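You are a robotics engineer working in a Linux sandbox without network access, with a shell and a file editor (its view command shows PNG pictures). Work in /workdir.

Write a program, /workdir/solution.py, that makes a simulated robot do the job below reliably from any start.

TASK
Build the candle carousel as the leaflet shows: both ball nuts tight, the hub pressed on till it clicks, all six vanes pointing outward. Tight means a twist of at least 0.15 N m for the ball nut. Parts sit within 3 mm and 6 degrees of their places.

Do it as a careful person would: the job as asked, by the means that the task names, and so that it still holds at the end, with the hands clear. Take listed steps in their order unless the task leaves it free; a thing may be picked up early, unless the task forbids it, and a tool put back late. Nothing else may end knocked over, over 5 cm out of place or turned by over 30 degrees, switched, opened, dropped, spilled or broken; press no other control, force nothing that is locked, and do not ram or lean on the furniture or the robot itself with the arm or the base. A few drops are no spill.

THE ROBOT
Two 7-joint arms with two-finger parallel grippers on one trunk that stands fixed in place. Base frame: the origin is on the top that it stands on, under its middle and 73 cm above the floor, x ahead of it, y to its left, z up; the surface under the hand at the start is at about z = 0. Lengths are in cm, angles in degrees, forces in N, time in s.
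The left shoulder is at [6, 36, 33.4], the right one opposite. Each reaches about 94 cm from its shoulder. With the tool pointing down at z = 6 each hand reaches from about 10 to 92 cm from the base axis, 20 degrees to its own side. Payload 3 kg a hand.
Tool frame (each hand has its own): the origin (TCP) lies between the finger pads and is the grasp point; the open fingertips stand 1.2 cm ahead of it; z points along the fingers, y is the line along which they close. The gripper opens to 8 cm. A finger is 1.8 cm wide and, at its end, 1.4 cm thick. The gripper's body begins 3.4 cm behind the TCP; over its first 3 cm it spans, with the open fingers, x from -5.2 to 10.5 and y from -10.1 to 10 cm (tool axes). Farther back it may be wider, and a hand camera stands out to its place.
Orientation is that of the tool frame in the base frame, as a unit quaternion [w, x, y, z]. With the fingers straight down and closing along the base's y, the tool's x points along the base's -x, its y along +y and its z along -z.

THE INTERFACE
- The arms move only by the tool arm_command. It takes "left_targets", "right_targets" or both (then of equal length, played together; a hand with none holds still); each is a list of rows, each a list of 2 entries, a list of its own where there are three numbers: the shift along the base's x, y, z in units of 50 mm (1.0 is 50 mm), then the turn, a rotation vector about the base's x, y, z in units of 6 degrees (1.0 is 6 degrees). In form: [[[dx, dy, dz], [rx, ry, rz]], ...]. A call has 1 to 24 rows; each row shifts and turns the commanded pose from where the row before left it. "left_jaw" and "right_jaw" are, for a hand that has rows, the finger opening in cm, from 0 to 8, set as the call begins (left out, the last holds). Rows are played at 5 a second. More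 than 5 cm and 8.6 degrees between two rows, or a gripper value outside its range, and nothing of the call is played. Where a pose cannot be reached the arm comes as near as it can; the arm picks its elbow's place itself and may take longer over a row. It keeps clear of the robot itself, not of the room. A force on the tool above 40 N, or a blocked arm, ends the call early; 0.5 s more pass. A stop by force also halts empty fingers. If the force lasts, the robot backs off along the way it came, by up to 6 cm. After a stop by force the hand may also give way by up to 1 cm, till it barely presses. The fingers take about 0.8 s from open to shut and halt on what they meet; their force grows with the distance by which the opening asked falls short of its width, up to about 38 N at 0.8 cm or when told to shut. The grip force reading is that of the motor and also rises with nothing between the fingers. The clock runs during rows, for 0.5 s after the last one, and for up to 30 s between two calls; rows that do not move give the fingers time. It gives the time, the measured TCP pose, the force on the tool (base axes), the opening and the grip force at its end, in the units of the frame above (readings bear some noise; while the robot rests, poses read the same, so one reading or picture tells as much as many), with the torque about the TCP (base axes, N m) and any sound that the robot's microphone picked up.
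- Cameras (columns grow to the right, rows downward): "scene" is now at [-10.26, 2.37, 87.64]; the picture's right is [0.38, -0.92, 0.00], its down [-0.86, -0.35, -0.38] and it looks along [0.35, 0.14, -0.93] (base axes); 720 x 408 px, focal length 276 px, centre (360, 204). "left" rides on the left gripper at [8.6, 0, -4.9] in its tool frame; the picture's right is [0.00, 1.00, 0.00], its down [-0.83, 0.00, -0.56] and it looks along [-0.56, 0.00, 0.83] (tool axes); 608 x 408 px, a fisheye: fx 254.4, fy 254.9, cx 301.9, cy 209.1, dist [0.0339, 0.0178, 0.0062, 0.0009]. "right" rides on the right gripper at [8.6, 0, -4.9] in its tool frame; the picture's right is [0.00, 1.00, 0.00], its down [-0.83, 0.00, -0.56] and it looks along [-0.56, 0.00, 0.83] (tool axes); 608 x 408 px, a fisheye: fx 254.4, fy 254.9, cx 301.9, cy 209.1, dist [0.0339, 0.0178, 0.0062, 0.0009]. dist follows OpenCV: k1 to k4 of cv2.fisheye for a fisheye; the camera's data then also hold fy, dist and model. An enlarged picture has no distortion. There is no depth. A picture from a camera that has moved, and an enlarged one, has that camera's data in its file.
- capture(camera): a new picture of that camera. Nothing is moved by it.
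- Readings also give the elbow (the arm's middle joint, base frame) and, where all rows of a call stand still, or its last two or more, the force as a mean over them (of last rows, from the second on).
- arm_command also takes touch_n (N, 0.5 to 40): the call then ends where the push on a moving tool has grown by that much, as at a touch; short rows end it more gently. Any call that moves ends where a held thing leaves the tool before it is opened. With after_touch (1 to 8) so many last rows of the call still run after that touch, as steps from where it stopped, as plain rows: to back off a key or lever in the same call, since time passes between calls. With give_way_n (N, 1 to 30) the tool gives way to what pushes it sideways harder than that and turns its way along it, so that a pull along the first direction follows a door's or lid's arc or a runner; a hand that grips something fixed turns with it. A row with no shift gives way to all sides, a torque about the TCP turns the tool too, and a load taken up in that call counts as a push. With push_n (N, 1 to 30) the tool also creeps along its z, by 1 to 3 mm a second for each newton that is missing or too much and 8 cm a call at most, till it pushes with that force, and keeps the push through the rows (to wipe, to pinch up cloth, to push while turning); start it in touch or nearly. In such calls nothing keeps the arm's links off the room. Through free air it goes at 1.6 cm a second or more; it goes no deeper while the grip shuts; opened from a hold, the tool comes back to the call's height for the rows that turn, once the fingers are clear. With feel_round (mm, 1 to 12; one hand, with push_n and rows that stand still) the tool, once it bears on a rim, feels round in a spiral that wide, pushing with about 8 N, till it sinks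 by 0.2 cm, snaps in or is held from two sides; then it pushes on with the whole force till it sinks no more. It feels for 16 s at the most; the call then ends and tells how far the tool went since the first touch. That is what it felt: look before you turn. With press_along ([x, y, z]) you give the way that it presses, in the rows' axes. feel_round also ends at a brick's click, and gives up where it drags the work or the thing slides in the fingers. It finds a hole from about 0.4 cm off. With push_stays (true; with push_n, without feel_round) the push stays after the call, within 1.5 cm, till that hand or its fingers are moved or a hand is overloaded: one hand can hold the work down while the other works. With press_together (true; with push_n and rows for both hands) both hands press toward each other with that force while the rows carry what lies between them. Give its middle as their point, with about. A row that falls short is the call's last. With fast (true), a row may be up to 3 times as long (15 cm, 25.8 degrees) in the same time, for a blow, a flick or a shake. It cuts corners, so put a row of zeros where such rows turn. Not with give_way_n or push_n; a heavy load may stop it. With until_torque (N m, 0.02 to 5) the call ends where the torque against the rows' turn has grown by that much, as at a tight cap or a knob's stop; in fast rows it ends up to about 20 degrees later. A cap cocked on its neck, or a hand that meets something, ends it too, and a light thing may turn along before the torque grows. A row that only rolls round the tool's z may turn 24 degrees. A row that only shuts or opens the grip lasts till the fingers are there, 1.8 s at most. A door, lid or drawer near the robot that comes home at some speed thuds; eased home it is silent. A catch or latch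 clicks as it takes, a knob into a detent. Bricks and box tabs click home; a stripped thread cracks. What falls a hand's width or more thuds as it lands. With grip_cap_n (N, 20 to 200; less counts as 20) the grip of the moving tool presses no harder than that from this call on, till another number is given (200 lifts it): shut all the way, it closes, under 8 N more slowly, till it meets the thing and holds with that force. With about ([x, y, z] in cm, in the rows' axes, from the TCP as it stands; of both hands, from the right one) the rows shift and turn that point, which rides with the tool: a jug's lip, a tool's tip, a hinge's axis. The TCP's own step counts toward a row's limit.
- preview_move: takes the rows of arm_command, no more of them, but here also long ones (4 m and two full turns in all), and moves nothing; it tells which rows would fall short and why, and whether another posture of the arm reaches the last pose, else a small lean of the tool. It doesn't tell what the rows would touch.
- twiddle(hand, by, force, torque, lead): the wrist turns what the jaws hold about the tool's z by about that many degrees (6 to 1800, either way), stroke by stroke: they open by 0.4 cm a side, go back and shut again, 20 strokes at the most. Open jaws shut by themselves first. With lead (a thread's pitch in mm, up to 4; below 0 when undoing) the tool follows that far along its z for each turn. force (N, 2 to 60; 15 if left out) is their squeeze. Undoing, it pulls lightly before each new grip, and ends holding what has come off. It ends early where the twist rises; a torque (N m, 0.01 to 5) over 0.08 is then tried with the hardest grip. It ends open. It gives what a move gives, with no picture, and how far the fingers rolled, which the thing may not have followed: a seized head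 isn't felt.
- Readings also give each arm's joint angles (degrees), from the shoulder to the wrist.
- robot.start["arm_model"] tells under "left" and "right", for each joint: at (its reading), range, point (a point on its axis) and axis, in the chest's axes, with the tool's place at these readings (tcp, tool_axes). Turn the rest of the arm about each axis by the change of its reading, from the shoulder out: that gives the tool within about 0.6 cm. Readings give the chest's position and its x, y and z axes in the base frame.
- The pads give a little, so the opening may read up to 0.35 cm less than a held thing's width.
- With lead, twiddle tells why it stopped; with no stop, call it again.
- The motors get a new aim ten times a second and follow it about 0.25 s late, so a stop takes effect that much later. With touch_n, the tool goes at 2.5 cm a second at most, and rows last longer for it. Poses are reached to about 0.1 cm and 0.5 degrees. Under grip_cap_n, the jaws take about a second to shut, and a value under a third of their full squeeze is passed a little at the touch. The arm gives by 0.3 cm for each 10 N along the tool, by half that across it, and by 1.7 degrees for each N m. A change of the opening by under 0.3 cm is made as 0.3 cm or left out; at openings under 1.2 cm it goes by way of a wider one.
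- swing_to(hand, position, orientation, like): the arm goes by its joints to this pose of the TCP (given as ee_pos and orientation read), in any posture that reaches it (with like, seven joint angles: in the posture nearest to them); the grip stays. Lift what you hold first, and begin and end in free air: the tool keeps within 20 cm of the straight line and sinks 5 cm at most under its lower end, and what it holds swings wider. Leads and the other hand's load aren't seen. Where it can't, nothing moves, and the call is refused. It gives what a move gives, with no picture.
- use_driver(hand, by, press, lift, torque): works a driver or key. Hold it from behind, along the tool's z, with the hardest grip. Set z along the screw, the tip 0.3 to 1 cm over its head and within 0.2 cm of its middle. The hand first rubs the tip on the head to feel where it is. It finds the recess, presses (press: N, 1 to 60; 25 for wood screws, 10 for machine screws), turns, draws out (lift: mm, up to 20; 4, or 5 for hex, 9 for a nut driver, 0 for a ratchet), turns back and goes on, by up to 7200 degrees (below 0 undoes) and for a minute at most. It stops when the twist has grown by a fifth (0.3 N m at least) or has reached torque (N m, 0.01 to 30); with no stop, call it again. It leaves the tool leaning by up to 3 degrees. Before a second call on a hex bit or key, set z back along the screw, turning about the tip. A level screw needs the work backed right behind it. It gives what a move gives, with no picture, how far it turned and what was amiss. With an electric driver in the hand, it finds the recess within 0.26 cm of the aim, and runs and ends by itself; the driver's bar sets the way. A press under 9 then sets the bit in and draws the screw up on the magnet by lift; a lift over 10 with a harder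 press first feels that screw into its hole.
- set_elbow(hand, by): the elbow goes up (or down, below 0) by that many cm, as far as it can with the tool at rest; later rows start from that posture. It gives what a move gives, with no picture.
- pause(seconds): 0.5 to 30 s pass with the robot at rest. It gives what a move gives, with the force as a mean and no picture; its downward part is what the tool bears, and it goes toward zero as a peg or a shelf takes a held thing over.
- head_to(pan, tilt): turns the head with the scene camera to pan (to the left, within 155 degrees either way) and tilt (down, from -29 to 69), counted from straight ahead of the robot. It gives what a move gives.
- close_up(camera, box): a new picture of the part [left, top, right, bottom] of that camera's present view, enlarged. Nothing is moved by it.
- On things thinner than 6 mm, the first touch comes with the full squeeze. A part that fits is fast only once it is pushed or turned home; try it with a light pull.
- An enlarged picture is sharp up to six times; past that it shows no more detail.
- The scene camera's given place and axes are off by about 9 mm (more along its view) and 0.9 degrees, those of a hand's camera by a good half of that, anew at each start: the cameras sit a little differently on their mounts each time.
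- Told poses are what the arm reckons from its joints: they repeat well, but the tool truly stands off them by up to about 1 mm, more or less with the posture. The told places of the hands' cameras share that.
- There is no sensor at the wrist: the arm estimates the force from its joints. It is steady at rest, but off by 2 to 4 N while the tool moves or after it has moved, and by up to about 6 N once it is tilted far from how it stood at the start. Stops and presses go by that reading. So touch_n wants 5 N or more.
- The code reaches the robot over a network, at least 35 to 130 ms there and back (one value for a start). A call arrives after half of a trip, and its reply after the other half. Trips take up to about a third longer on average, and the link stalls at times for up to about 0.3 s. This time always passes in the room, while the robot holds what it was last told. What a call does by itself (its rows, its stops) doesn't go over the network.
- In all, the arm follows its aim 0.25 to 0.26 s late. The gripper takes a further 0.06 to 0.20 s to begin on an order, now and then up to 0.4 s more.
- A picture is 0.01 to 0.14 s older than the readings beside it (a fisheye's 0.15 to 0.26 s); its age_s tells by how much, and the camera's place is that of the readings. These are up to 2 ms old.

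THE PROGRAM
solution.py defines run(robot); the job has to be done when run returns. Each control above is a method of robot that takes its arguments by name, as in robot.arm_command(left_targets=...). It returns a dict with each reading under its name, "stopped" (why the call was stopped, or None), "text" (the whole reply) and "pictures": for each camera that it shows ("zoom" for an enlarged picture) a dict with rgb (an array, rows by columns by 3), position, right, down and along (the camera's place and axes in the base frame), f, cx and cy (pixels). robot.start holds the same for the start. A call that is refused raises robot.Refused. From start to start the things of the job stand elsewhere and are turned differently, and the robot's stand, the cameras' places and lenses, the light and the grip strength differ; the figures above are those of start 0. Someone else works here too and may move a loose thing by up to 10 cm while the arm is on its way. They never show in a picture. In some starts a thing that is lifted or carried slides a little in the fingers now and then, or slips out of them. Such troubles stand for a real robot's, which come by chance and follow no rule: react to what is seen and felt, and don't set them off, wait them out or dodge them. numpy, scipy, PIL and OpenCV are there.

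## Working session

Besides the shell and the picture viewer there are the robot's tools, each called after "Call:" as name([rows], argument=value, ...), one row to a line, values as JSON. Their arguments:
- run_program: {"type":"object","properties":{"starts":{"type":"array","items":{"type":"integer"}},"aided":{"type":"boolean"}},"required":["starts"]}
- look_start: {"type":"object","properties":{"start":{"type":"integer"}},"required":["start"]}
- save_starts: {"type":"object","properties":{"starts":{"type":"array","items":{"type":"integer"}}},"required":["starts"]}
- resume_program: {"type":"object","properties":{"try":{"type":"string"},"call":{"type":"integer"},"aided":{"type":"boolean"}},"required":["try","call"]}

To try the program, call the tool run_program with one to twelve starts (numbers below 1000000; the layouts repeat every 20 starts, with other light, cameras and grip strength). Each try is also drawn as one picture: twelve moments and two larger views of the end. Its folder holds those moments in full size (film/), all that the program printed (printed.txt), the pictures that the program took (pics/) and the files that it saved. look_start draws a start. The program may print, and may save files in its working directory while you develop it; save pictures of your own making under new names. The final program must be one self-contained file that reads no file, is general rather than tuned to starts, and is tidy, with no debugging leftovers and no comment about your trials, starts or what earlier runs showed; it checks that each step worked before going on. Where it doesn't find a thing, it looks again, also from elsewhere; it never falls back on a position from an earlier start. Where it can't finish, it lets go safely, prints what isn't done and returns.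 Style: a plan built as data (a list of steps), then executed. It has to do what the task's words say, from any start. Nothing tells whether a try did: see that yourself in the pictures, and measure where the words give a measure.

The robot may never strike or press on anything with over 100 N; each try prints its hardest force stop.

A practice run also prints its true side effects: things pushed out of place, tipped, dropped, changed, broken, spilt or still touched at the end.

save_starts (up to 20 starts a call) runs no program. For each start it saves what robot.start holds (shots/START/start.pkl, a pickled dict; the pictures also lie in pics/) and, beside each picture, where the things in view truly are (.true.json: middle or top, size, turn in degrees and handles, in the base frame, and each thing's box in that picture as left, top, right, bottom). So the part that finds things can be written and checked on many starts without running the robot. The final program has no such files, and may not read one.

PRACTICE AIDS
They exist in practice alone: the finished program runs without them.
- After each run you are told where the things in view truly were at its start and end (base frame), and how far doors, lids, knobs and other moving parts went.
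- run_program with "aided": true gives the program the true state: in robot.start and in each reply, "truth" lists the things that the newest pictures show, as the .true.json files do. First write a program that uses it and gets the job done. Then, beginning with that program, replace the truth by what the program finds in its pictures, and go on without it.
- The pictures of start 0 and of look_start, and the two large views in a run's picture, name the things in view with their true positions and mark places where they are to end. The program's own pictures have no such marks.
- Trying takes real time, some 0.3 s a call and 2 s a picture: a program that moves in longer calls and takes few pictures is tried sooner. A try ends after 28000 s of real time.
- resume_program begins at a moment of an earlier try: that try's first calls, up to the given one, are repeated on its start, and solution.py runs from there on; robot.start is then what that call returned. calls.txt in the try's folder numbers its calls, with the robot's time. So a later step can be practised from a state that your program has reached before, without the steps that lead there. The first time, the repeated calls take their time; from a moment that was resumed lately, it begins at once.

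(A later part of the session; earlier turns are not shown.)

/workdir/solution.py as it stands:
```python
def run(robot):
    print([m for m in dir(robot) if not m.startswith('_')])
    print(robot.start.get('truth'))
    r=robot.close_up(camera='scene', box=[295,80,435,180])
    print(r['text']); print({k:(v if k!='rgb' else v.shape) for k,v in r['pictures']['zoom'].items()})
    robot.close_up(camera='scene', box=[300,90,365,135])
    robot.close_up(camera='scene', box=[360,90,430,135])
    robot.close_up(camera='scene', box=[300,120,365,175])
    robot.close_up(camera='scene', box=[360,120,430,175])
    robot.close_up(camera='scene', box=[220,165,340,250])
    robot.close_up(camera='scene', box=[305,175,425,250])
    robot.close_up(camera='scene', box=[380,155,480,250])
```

View /workdir/runs/002_start1/film.png

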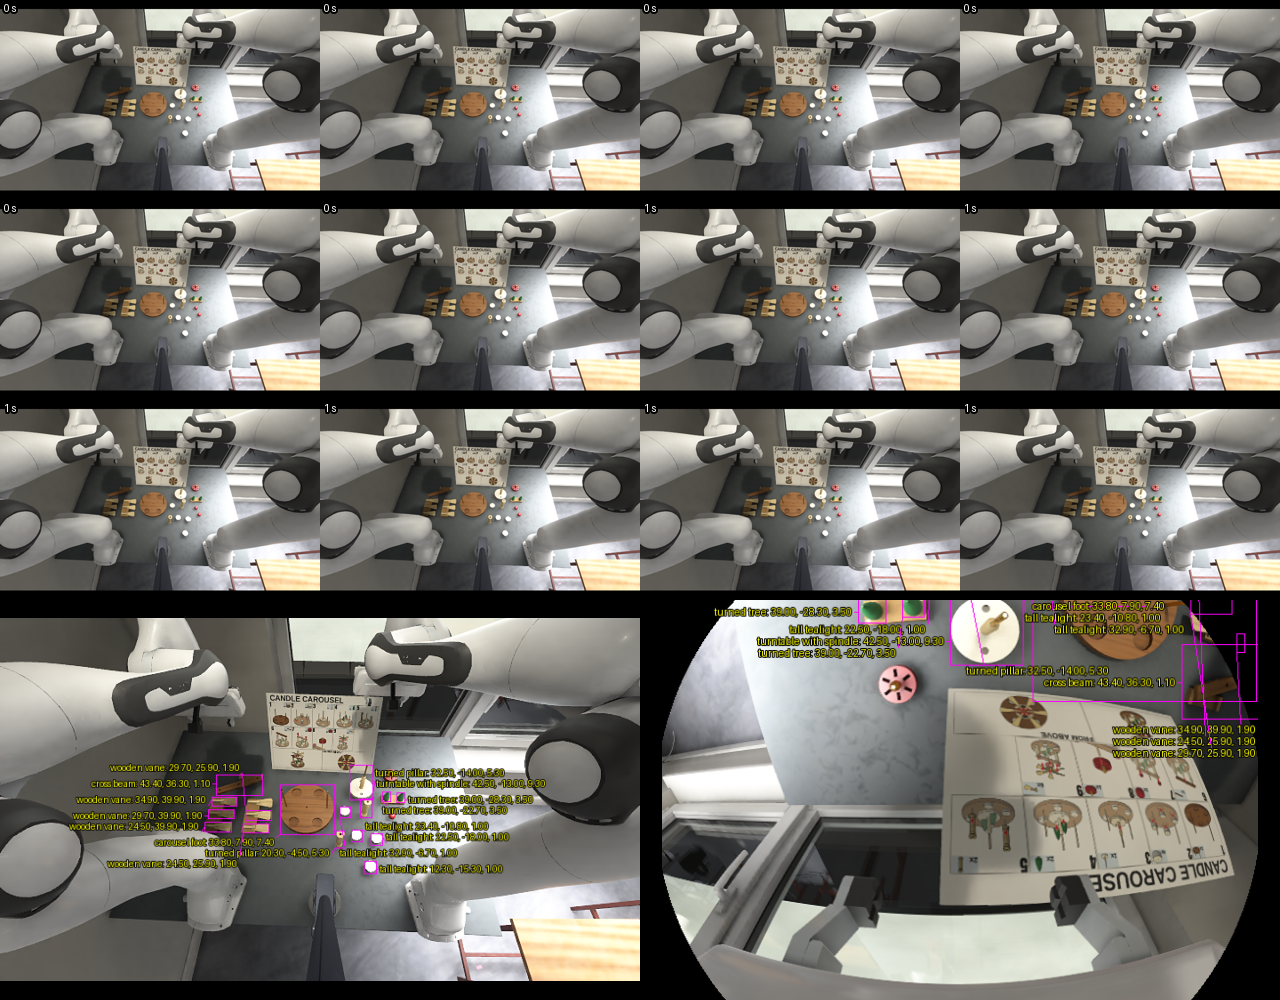

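```bash
cd /workdir; mkdir -p tools; cat > tools/mont.py <<'EOF'
import sys
from PIL import Image, ImageDraw
out=sys.argv[1]; cols=int(sys.argv[2]); fs=sys.argv[3:]
ims=[Image.open(f).convert('RGB') for f in fs]
w=max(i.width for i in ims); h=max(i.height for i in ims)
rows=(len(ims)+cols-1)//cols
m=Image.new('RGB',(w*cols,h*rows))
d=ImageDraw.Draw(m)
for k,i in enumerate(ims):
    m.paste(i,((k%cols)*w,(k//cols)*h)); d.text(((k%cols)*w+3,(k//cols)*h+3),fs[k].split('/')[-1],fill=(0,255,255))
m.save(out)
EOF
python3 tools/mont.py /tmp/a.png 2 runs/002_start1/pics/00[2-5]_zoom.png; python3 tools/mont.py /tmp/b.png 2 runs/002_start1/pics/00[1678]_zoom.png
```

```text
(no output)
```

View /tmp/a.png

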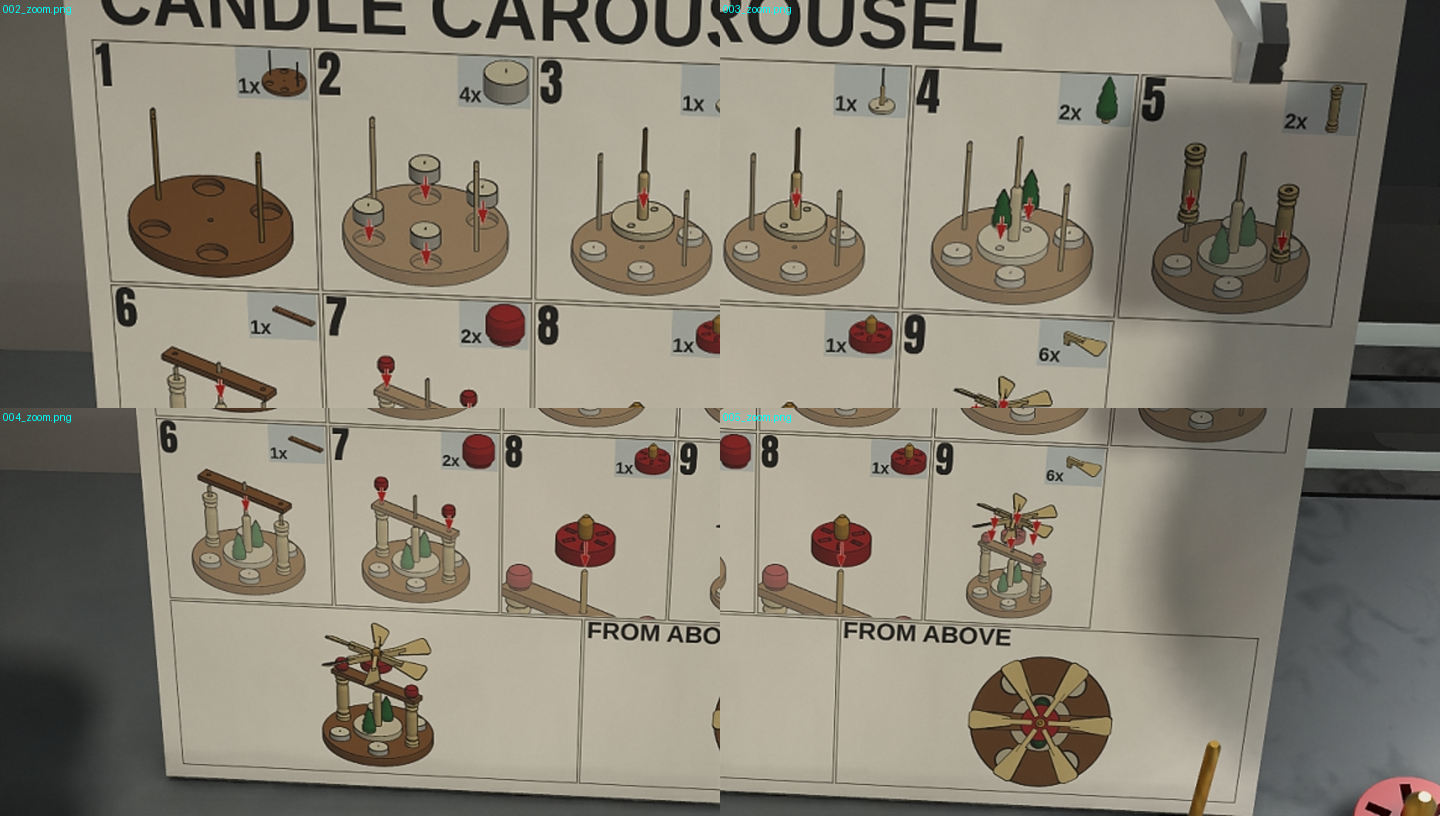

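View /tmp/b.png

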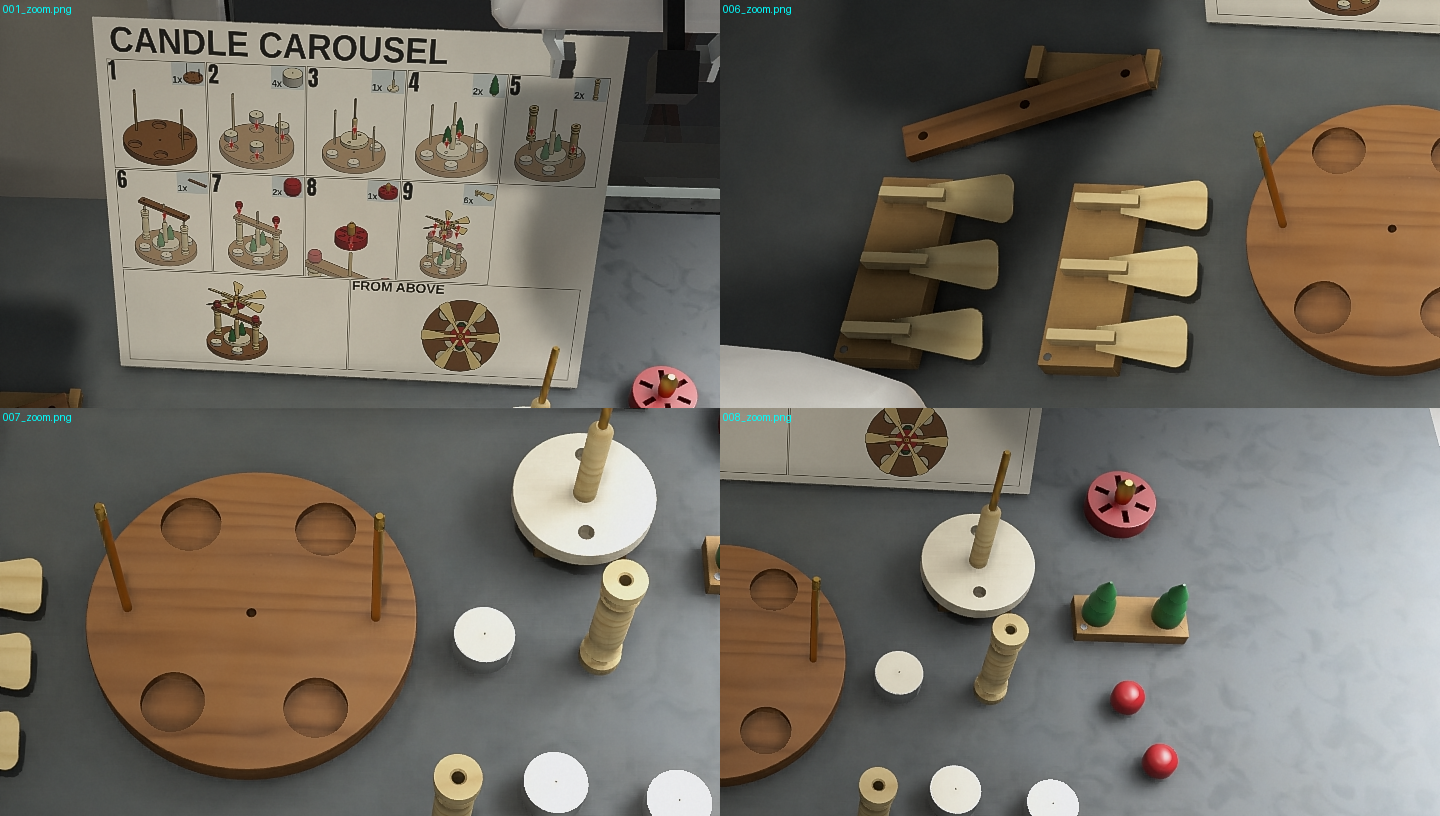

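```bash
cd /workdir; mkdir -p dev; cat > dev/lib0.py <<'EOF'
import time, pickle
import numpy as np, cv2
from scipy.spatial.transform import Rotation as Rot
def quat_R(q): return Rot.from_quat([q[1],q[2],q[3],q[0]]).as_matrix()
def R_quat(R):
    q=Rot.from_matrix(R).as_quat(); return [float(q[3]),float(q[0]),float(q[1]),float(q[2])]
def Rz(a): return Rot.from_euler('z',a,degrees=True).as_matrix()
def Ry(a): return Rot.from_euler('y',a,degrees=True).as_matrix()
DOWN=np.diag([-1.,1,-1])
def ori(yaw=0,tilt=0):
    # yaw: direction in which the camera looks; tilt>0 leans the fingers away from the camera side
    return Rz(yaw)@Ry(-tilt)@DOWN
class Arm:
    def __init__(s,robot,h):
        s.r=robot; s.h=h; s.upd(robot.start)
    def upd(s,rep):
        s.rep=rep; s.p=np.array(rep[s.h+'_ee_pos'],float); s.R=quat_R(rep[s.h+'_orientation'])
    def rows(s,p,R,step=4.0,ang=8.0):
        d=np.array(p,float)-s.p; w=Rot.from_matrix(R@s.R.T).as_rotvec(degrees=True)
        n=max(1,int(np.ceil(max(np.linalg.norm(d)/step,np.linalg.norm(w)/ang))))
        return [[list(map(float,d/n/5)),list(map(float,w/n/6))] for _ in range(n)]
    def go(s,p,R=None,jaw=None,step=4.0,**kw):
        if R is None: R=s.R
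        rows=s.rows(p,R,step)
        while rows:
            a={s.h+'_targets':rows[:24]}; rows=rows[24:]
            if jaw is not None: a[s.h+'_jaw']=jaw
            t=time.time(); rep=s.r.arm_command(**a,**kw); s.upd(rep)
            print(s.h,'go',np.round(p,2),'->',s.p,'ang %.2f'%np.linalg.norm(Rot.from_matrix(R@s.R.T).as_rotvec(degrees=True)),rep['stopped'],list(rep.get('pictures',{})),'t',rep['t'],'real %.1f'%(time.time()-t), rep[s.h+'_joint angles'])
            if rep['stopped']: break
        return rep
EOF
cat > dev/e1.py <<'EOF'
def run(robot):
    L=Arm(robot,'left'); R=Arm(robot,'right')
    rep=R.go([35,-22,34],ori(0)); print(rep['text']); print(rep.keys())
    t=time.time(); rep=robot.capture(camera='right'); print(rep['text'],rep.keys(),time.time()-t)
    print({k:v for k,v in rep['pictures']['right'].items() if k!='rgb'})
    t=time.time(); rep=robot.close_up(camera='right',box=[200,100,400,300]); print(rep['text'],rep.keys(),time.time()-t)
    print({k:v for k,v in rep['pictures']['zoom'].items() if k!='rgb'})
    print(rep.get('truth'))
    # view of the right gripper from the left hand
    R.go([35,-15,32],ori(0))
    L.go([38,25,36],ori(0))
    L.go([35,15,36],ori(-90,90+34))
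    robot.capture(camera='left')
    R.go([35,-15,32],ori(90))
    robot.capture(camera='left')
    R.go([35,-15,32],ori(90),jaw=0)
    robot.pause(seconds=1)
    robot.capture(camera='left')
    robot.capture(camera='right')
    robot.capture(camera='scene')
EOF
cat dev/lib0.py dev/e1.py > solution.py
```

```text
(no output)
```

Call:
run_program(starts=[1], aided=true)

```text
start 1: the program ran to its end; ended at 13 s after 14 calls; force stops 0; side effects: none; picture: runs/003_start1/film.png
truly, at the start (base frame, cm): carousel foot middle [33.8, 7.9, 7.4], turned -90.0 degrees; tall tealight middle [23.4, -10.8, 1.0], turned -93.0 degrees; tall tealight middle [32.9, -6.7, 1.0], turned -74.0 degrees; tall tealight middle [12.3, -15.3, 1.0], turned -89.0 degrees; tall tealight middle [22.5, -18.0, 1.0], turned -129.0 degrees; turntable with spindle middle [42.5, -13.0, 9.3], turned -90.0 degrees; turned tree middle [39.0, -22.7, 3.5], turned -90.0 degrees; turned pillar middle [20.3, -4.5, 5.3], turned -81.0 degrees; turned tree middle [39.0, -28.3, 3.5], turned -90.0 degrees; turned pillar middle [32.5, -14.0, 5.3], turned -58.0 degrees; cross beam middle [43.4, 36.3, 1.1], turned -70.0 degrees; wooden vane middle [24.5, 39.9, 1.9], turned -90.0 degrees; wooden vane middle [29.7, 39.9, 1.9], turned -90.0 degrees; wooden vane middle [34.9, 39.9, 1.9], turned -90.0 degrees; wooden vane middle [24.5, 25.9, 1.9], turned -90.0 degrees; wooden vane middle [29.7, 25.9, 1.9], turned -90.0 degrees
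truly, at the end (base frame, cm): carousel foot middle [33.8, 7.9, 7.4], turned -90.0 degrees; tall tealight middle [23.4, -10.8, 1.0], turned -93.0 degrees; tall tealight middle [32.9, -6.7, 1.0], turned -74.0 degrees; tall tealight middle [12.3, -15.3, 1.0], turned -89.0 degrees; tall tealight middle [22.5, -18.0, 1.0], turned -129.0 degrees; turntable with spindle middle [42.5, -13.0, 9.3], turned -90.0 degrees; turned tree middle [39.0, -22.7, 3.5], turned -90.0 degrees; turned pillar middle [20.3, -4.5, 5.3], turned -81.0 degrees; turned tree middle [39.0, -28.3, 3.5], turned -90.0 degrees; turned pillar middle [32.5, -14.0, 5.3], turned -58.0 degrees; cross beam middle [43.4, 36.3, 1.1], turned -70.0 degrees; wooden vane middle [24.5, 39.9, 1.9], turned -90.0 degrees; wooden vane middle [29.7, 39.9, 1.9], turned -90.0 degrees; wooden vane middle [34.9, 39.9, 1.9], turned -90.0 degrees; wooden vane middle [24.5, 25.9, 1.9], turned -90.0 degrees; wooden vane middle [29.7, 25.9, 1.9], turned -90.0 degrees
 'foot_top_z': [0.0, 1.9]}, {'name': 'tall tealight', 'centre': [32.9, -6.7, 1.0], 'size': [3.8, 3.8, 1.9], 'yaw': -74.0, 'tilt': 0, 'foot_top_z': [0.0, 1.9]}, {'name': 'tall tealight', 'centre': [12.3, -15.3, 1.0], 'size': [3.8, 3.8, 1.9], 'yaw': -89.0, 'tilt': 0, 'foot_top_z': [0.0, 1.9]}, {'name': 'tall tealight', 'centre': [22.5, -18.0, 1.0], 'size': [3.8, 3.8, 1.9], 'yaw': -129.0, 'tilt': 0, 'foot_top_z': [0.0, 1.9]}, {'name': 'turntable with spindle', 'centre': [42.5, -13.0, 9.3], 'size': [9.0, 9.0, 18.0], 'yaw': -90.0, 'tilt': 0, 'foot_top_z': [0.3, 18.3]}, {'name': 'turned tree', 'centre': [39.0, -22.7, 3.5], 'size': [2.5, 2.5, 6.2], 'yaw': -90.0, 'tilt': 0, 'foot_top_z': [0.4, 6.6]}, {'name': 'turned pillar', 'centre': [20.3, -4.5, 5.3], 'size': [2.5, 2.5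, 10.5], 'yaw': -81.0, 'tilt': 0, 'foot_top_z': [0.0, 10.5]}, {'name': 'turned tree', 'centre': [39.0, -28.3, 3.5], 'size': [2.5, 2.5, 6.2], 'yaw': -90.0, 'tilt': 0, 'foot_top_z': [0.4, 6.6]}, {'name': 'turned pillar', 'centre': [32.5, -14.0, 5.3], 'size': [2.5, 2.5, 10.5], 'yaw': -58.0, 'tilt': 0, 'foot_top_z': [0.0, 10.5]}, {'name': 'cross beam', 'centre': [43.4, 36.3, 1.1], 'size': [18.6, 2.8, 1.0], 'yaw': -70.0, 'tilt': 4, 'foot_top_z': [0.0, 2.2]}, {'name': 'wooden vane', 'centre': [24.5, 39.9, 1.9], 'size': [9.4, 3.2, 3.1], 'yaw': -90.0, 'tilt': 0, 'foot_top_z': [0.4, 3.5]}, {'name': 'wooden vane', 'centre': [29.7, 39.9, 1.9], 'size': [9.4, 3.2, 3.1], 'yaw': -90.0, 'tilt': 0, 'foot_top_z': [0.4, 3.5]}, {'name': 'wooden vane', 'centre': [34.9, 39.9, 1.9], 'size': [9.4, 3.2, 3.1], 'yaw': -90.0, 'tilt': 0, 'foot_top_z': [0.4, 3.5]}, {'name': 'wooden vane', 'centre': [24.5, 25.9, 1.9], 'size': [9.4, 3.2, 3.1], 'yaw': -90.0, 'tilt': 0, 'foot_top_z': [0.4, 3.5]}, {'name': 'wooden vane', 'centre': [29.7, 25.9, 1.9], 'size': [9.4, 3.2, 3.1], 'yaw': -90.0, 'tilt': 0, 'foot_top_z': [0.4, 3.5]}]
right go [ 35 -15  32] -> [ 35.02 -14.89  32.12] ang 0.54 None [] t 2.9 real 0.9 [21.9, -34.0, 13.3, 152.1, 8.2, 61.7, 28.8]
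left go [38 25 36] -> [37.98 24.98 36.01] ang 0.26 None [] t 4.1 real 1.0 [9.0, -40.0, 8.8, 150.8, 5.8, 68.9, 13.7]
left go [35 15 36] -> [36.83 20.85 36.07] ang 81.95 None [] t 6.8 real 2.4 [-25.7, -73.9, 34.2, 173.7, 90.0, 74.3, -59.0]
right go [ 35 -15  32] -> [ 35.12 -15.06  32.  ] ang 0.18 None [] t 9.8 real 3.3 [39.5, -33.3, -3.6, 152.6, -2.2, 60.7, -52.5]
right go [ 35 -15  32] -> [ 34.97 -15.05  31.99] ang 0.16 None [] t 11.2 real 1.1 [39.5, -33.5, -3.4, 152.8, -2.1, 60.7, -52.2]
```

```bash
cd /workdir; cut -c1-400 runs/003_start1/printed.txt | head -40; ls runs/003_start1/pics/*.png; python3 tools/mont.py /tmp/a.png 2 $(ls runs/003_start1/pics/*.png | grep -v 000_)
```

```text
right go [ 35 -22  34] -> [ 34.93 -22.04  33.92] ang 0.34 None [] t 1.8 real 1.9 [18.7, -42.8, 6.3, 155.9, 4.7, 66.6, 21.6]
t: 1.8
left_ee_pos: [44.18, 33.46, 34.82]
left_orientation: [-0.001, 0.0, 1.0, 0.0]
left_wrist_force: [-0.5, 0.0, 0.8]
left_wrist_torque: [-0.03, -0.03, -0.14]
left_finger_gap: 7.99
left_grip_force: 0.0
left_joint angles: [3.2, -30.0, 0.5, 145.9, 0.3, 64.2, 3.5]
left_elbow: [-2.61, 36.39, 64.89]
right_ee_pos: [34.93, -22.04, 33.92]
right_orientation: [0.002, 0.001, 1.0, 0.002]
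right_wrist_force: [-0.5, 1.2, -0.5]
right_wrist_torque: [-0.11, 0.03, -0.02]
right_finger_gap: 7.99
right_grip_force: 0.0
right_joint angles: [18.7, -42.8, 6.3, 155.9, 4.7, 66.6, 21.6]
right_elbow: [-8.91, -40.1, 62.18]
right joints allow a turn about the tool's z of: [140.0, -290.0]
chest position: [0.01, -0.01, 33.41]
chest axes: [[1.0, 0.0, 0.0], [0.0, 1.0, 0.0], [0.0, 0.0, 1.0]]
head pan, tilt: [2.4, 61.4]
dict_keys(['stopped', 'text', 't', 'left_ee_pos', 'left_orientation', 'left_wrist_force', 'left_wrist_torque', 'left_finger_gap', 'left_grip_force', 'left_joint angles', 'left_elbow', 'right_ee_pos', 'right_orientation', 'right_wrist_force', 'right_wrist_torque', 'right_finger_gap', 'right_grip_force', 'right_joint angles', 'right_elbow', "right joints allow a turn about the tool's z of", 'chest p
taken dict_keys(['stopped', 'text', 'taken', 'truth', 'pictures']) 2.2887961864471436
{'position': array([ 26.44, -22.06,  38.85]), 'right': array([3.0e-04, 1.0e+00, 4.5e-03]), 'down': array([ 0.8251, -0.0027,  0.565 ]), 'along': array([ 0.565 ,  0.0035, -0.8251]), 'f': 254.4, 'cx': 301.9, 'cy': 209.1, 'fy': 254.9, 'dist': array([0.0339, 0.0178, 0.0062, 0.0009]), 'model': 'fisheye', 'age_s': 0.202}
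2.73 times; it has an f, cx and cy of its own dict_keys(['stopped', 'text', '2.73 times; it has an f, cx and cy of its own', 'truth', 'pictures']) 1.536175012588501
{'position': array([ 26.49, -22.05,  38.9 ]), 'right': array([3.0e-04, 1.0e+00, 4.2e-03]), 'down': array([ 0.8254, -0.0026,  0.5646]), 'along': array([ 0.5646,  0.0033, -0.8254]), 'f': 695.7, 'cx': 310.1, 'cy': 334.0, 'age_s': 0.196}
[{'name': 'carousel foot', 'centre': [33.8, 7.9, 7.4], 'size': [20.5, 20.5, 14.7], 'yaw': -90.0, 'tilt': 0, 'foot_top_z': [0.0, 14.7]}, {'name': 'tall tealight', 'centre': [23.4, -10.8, 1.0], 'size': [3.8, 3.8, 1.9], 'yaw': -93.0, 'tilt': 0, 'foot_top_z': [0.0, 1.9]}, {'name': 'tall tealight', 'centre': [32.9, -6.7, 1.0], 'size': [3.8, 3.8, 1.9], 'yaw': -74.0, 'tilt': 0, 'foot_top_z': [0.0, 1.9]},
right go [ 35 -15  32] -> [ 35.02 -14.89  32.12] ang 0.54 None [] t 2.9 real 0.9 [21.9, -34.0, 13.3, 152.1, 8.2, 61.7, 28.8]
left go [38 25 36] -> [37.98 24.98 36.01] ang 0.26 None [] t 4.1 real 1.0 [9.0, -40.0, 8.8, 150.8, 5.8, 68.9, 13.7]
left go [35 15 36] -> [36.83 20.85 36.07] ang 81.95 None [] t 6.8 real 2.4 [-25.7, -73.9, 34.2, 173.7, 90.0, 74.3, -59.0]
right go [ 35 -15  32] -> [ 35.12 -15.06  32.  ] ang 0.18 None [] t 9.8 real 3.3 [39.5, -33.3, -3.6, 152.6, -2.2, 60.7, -52.5]
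right go [ 35 -15  32] -> [ 34.97 -15.05  31.99] ang 0.16 None [] t 11.2 real 1.1 [39.5, -33.5, -3.4, 152.8, -2.1, 60.7, -52.2]
runs/003_start1/pics/000_left.png
runs/003_start1/pics/000_right.png
runs/003_start1/pics/000_scene.png
runs/003_start1/pics/002_right.png
runs/003_start1/pics/003_zoom.png
runs/003_start1/pics/008_left.png
runs/003_start1/pics/010_left.png
runs/003_start1/pics/014_left.png
runs/003_start1/pics/015_right.png
runs/003_start1/pics/016_scene.png
```

View /tmp/a.png

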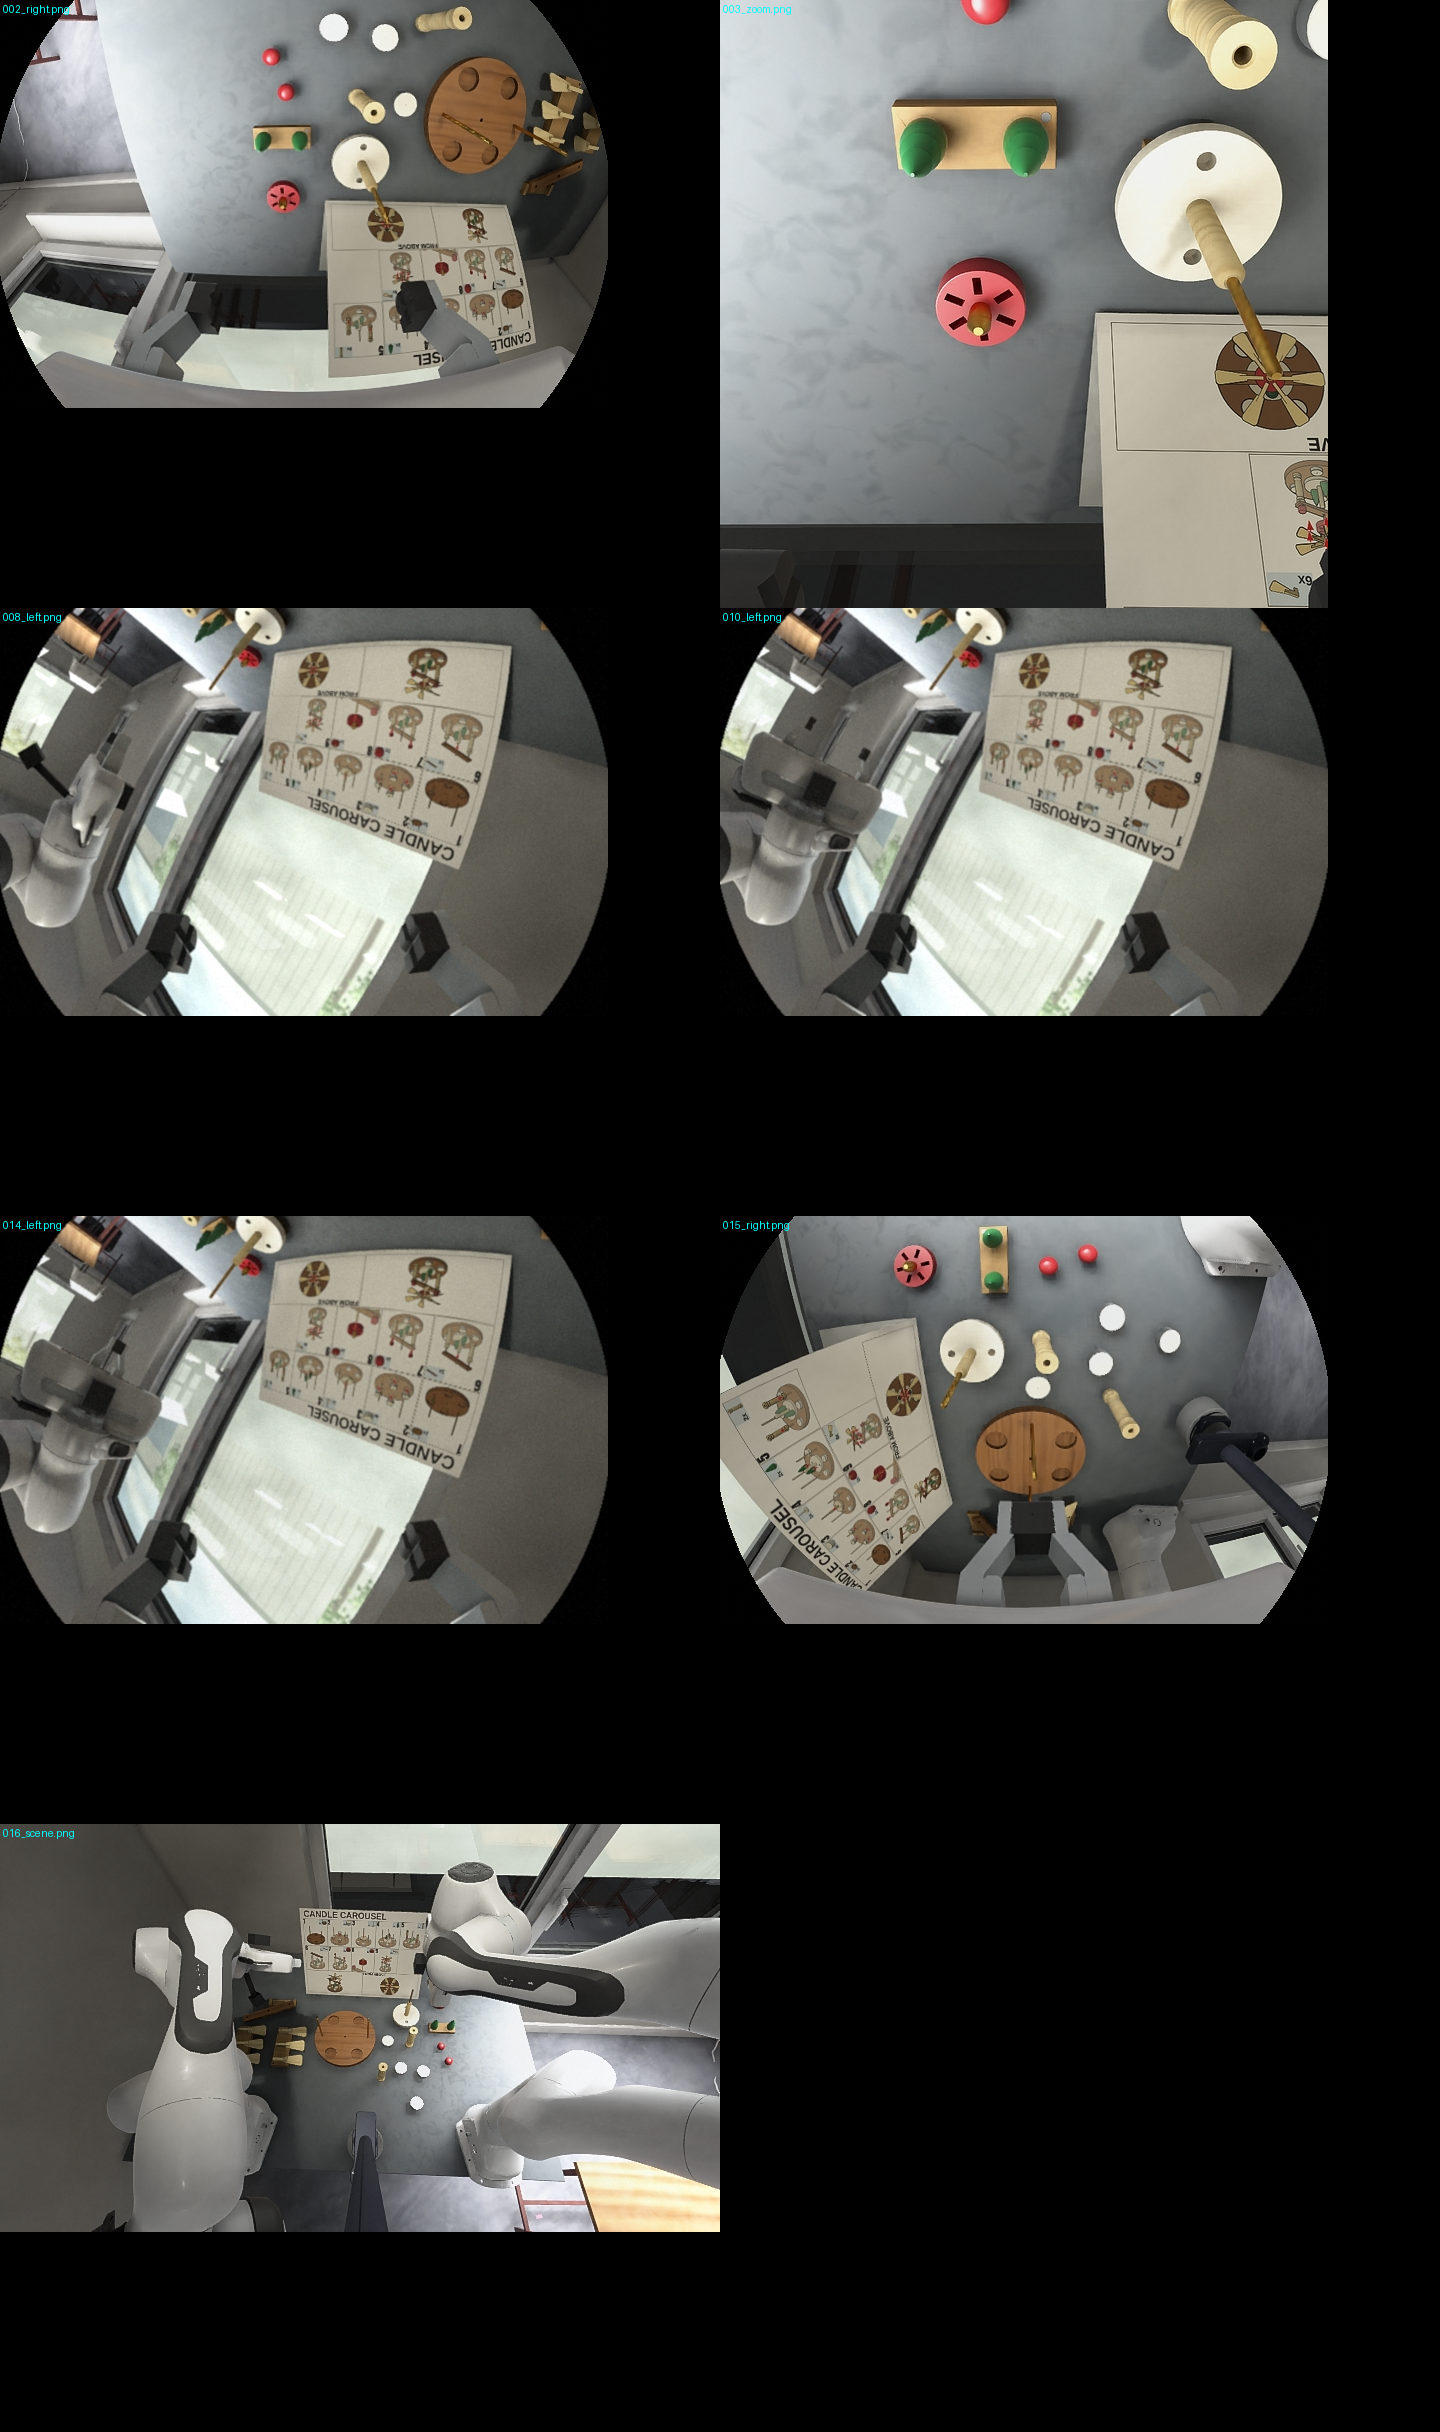

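```bash
cd /workdir; cat >> dev/lib0.py <<'EOF'
class Pic:
    def __init__(s,d):
        s.rgb=d.get('rgb'); s.pos=np.array(d['position'],float)
        M=np.stack([d['right'],d['down'],d['along']],1); u,_,vt=np.linalg.svd(M); s.R=u@vt
        s.f=d['f']; s.fy=d.get('fy',d['f']); s.cx=d['cx']; s.cy=d['cy']; s.dist=d.get('dist')
    def project(s,P):
        q=(np.asarray(P,float)-s.pos)@s.R
        if s.dist is None: return np.stack([s.f*q[...,0]/q[...,2]+s.cx,s.fy*q[...,1]/q[...,2]+s.cy],-1)
        r=np.hypot(q[...,0],q[...,1])+1e-9; t=np.arctan2(r,q[...,2]); k=s.dist
        td=t*(1+k[0]*t**2+k[1]*t**4+k[2]*t**6+k[3]*t**8)
        return np.stack([s.f*td*q[...,0]/r+s.cx,s.fy*td*q[...,1]/r+s.cy],-1)
    def ray(s,uv):
        uv=np.asarray(uv,float); x=(uv[...,0]-s.cx)/s.f; y=(uv[...,1]-s.cy)/s.fy
        if s.dist is None: d=np.stack([x,y,np.ones_like(x)],-1)
        else:
            td=np.hypot(x,y)+1e-9; t=td.copy(); k=s.dist
            for _ in range(8): t=td/(1+k[0]*t**2+k[1]*t**4+k[2]*t**6+k[3]*t**8)
            d=np.stack([np.sin(t)*x/td,np.sin(t)*y/td,np.cos(t)],-1)
        d=d@s.R.T; return d/np.linalg.norm(d,axis=-1,keepdims=True)
    def onz(s,uv,z):
        d=s.ray(uv); return s.pos+d*((z-s.pos[2])/d[...,2])[...,None]
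def cam_now(robot,arm):
    s=robot.start; p0=Pic(s['pictures'][arm.h]); R0=quat_R(s[arm.h+'_orientation']); t0=np.array(s[arm.h+'_ee_pos'])
    p0.pos=arm.p+arm.R@R0.T@(p0.pos-t0); p0.R=arm.R@R0.T@p0.R; return p0
def zoom(robot,arm,P,r):
    c=cam_now(robot,arm); P=np.array(P,float); uv=c.project(P); h=max(30,r/np.linalg.norm(P-c.pos)*c.f)
    box=[int(max(0,uv[0]-h)),int(max(0,uv[1]-h)),int(min(608,uv[0]+h)),int(min(408,uv[1]+h))]
    try: return Pic(robot.close_up(camera=arm.h,box=box)['pictures']['zoom'])
    except robot.Refused as e: print('refused',box,e)
EOF
sed -i "s/            print(s.h,'go'.*/            if rep['stopped'] or np.linalg.norm(s.p-np.array(p))>0.5 and not rows: print(s.h,'go',np.round(p,2),'->',s.p,rep['stopped'],rep[s.h+'_joint angles'])/" dev/lib0.py
cat > dev/e2.py <<'EOF'
def run(robot):
    L=Arm(robot,'left'); R=Arm(robot,'right')
    def settle(a): a.upd(robot.pause(seconds=0.5))
    R.go([42,-30,34],ori(0)); print(R.p)
    for i in range(3): settle(R); print(R.p)
    R.go([44,-36,30],ori(60,20))
    R.go([46,-40,11],ori(90,40)); settle(R)
    robot.capture(camera='right')
    zoom(robot,R,[47.5,-25,2],4)
    zoom(robot,R,[42.5,-13,3],6)
    zoom(robot,R,[42.5,-13,10],11)
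    zoom(robot,R,[39,-28,3],5)
    zoom(robot,R,[31,-26,1],4)
    L.go([40,44,30],ori(0))
    L.go([42,32,12],ori(0)); settle(L)
    L.go([42,32,25],ori(0))
    L.go([50,33,25],ori(-150,0))
    L.go([44,33,12],ori(-180,20)); settle(L)
    robot.capture(camera='left')
    zoom(robot,L,[34.9,26,2],6)
    zoom(robot,L,[34.9,40,2],6)
    L.go([44,33,25],ori(-180,20))
    L.go([34,22,20],ori(-90,20)); settle(L)
    robot.capture(camera='left')
    zoom(robot,L,[33.8,15.7,13],2)
    zoom(robot,L,[33.8,7.9,2],12)
    zoom(robot,L,[33.8,7.9,2],3)
    R.go([46,-40,30],ori(90,40))
    L.go([34,22,30],ori(-90,45)); 
    R.go([36,-5,28],ori(0,0)); settle(L)
    zoom(robot,L,[33,-5,35],14)
    R.go([36,-5,28],ori(90,0)); settle(L)
    zoom(robot,L,[36,-5,35],14)
EOF
cat dev/lib0.py dev/e2.py > solution.py
```

```text
(no output)
```

Call:
run_program(starts=[1])

```text
start 1: the program ran to its end; ended at 40 s after 38 calls; force stops 0; side effects: none; picture: runs/004_start1/film.png
truly, at the start (base frame, cm): carousel foot middle [33.8, 7.9, 7.4], turned -90.0 degrees; tall tealight middle [23.4, -10.8, 1.0], turned -93.0 degrees; tall tealight middle [32.9, -6.7, 1.0], turned -74.0 degrees; tall tealight middle [12.3, -15.3, 1.0], turned -89.0 degrees; tall tealight middle [22.5, -18.0, 1.0], turned -129.0 degrees; turntable with spindle middle [42.5, -13.0, 9.3], turned -90.0 degrees; turned tree middle [39.0, -22.7, 3.5], turned -90.0 degrees; turned pillar middle [20.3, -4.5, 5.3], turned -81.0 degrees; turned tree middle [39.0, -28.3, 3.5], turned -90.0 degrees; turned pillar middle [32.5, -14.0, 5.3], turned -58.0 degrees; cross beam middle [43.4, 36.3, 1.1], turned -70.0 degrees; wooden vane middle [24.5, 39.9, 1.9], turned -90.0 degrees; wooden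 vane middle [29.7, 39.9, 1.9], turned -90.0 degrees; wooden vane middle [34.9, 39.9, 1.9], turned -90.0 degrees; wooden vane middle [24.5, 25.9, 1.9], turned -90.0 degrees; wooden vane middle [29.7, 25.9, 1.9], turned -90.0 degrees
truly, at the end (base frame, cm): carousel foot middle [33.8, 7.9, 7.4], turned -90.0 degrees; tall tealight middle [23.4, -10.8, 1.0], turned -93.0 degrees; tall tealight middle [32.9, -6.7, 1.0], turned -74.0 degrees; tall tealight middle [12.3, -15.3, 1.0], turned -89.0 degrees; tall tealight middle [22.5, -18.0, 1.0], turned -129.0 degrees; turntable with spindle middle [42.5, -13.0, 9.3], turned -90.0 degrees; turned tree middle [39.0, -22.7, 3.5], turned -90.0 degrees; turned pillar middle [20.3, -4.5, 5.3], turned -81.0 degrees; turned tree middle [39.0, -28.3, 3.5], turned -90.0 degrees; turned pillar middle [32.5, -14.0, 5.3], turned -58.0 degrees; cross beam middle [43.4, 36.3, 1.1], turned -70.0 degrees; wooden vane middle [24.5, 39.9, 1.9], turned -90.0 degrees; wooden vane middle [29.7, 39.9, 1.9], turned -90.0 degrees; wooden vane middle [34.9, 39.9, 1.9], turned -90.0 degrees; wooden vane middle [24.5, 25.9, 1.9], turned -90.0 degrees; wooden vane middle [29.7, 25.9, 1.9], turned -90.0 degrees
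[ 41.98 -29.96  34.01]
[ 41.99 -29.95  34.01]
[ 41.99 -29.95  34.01]
[ 41.99 -29.95  34.01]
```

```bash
cd /workdir; F=($(ls runs/004_start1/pics/*.png | grep -v 000_)); echo ${#F[@]}; python3 tools/mont.py /tmp/a.png 3 ${F[@]:0:6};  python3 tools/mont.py /tmp/b.png 3 ${F[@]:7:2} ${F[@]:10:2} ${F[@]:13:2}
```

```text
15
```

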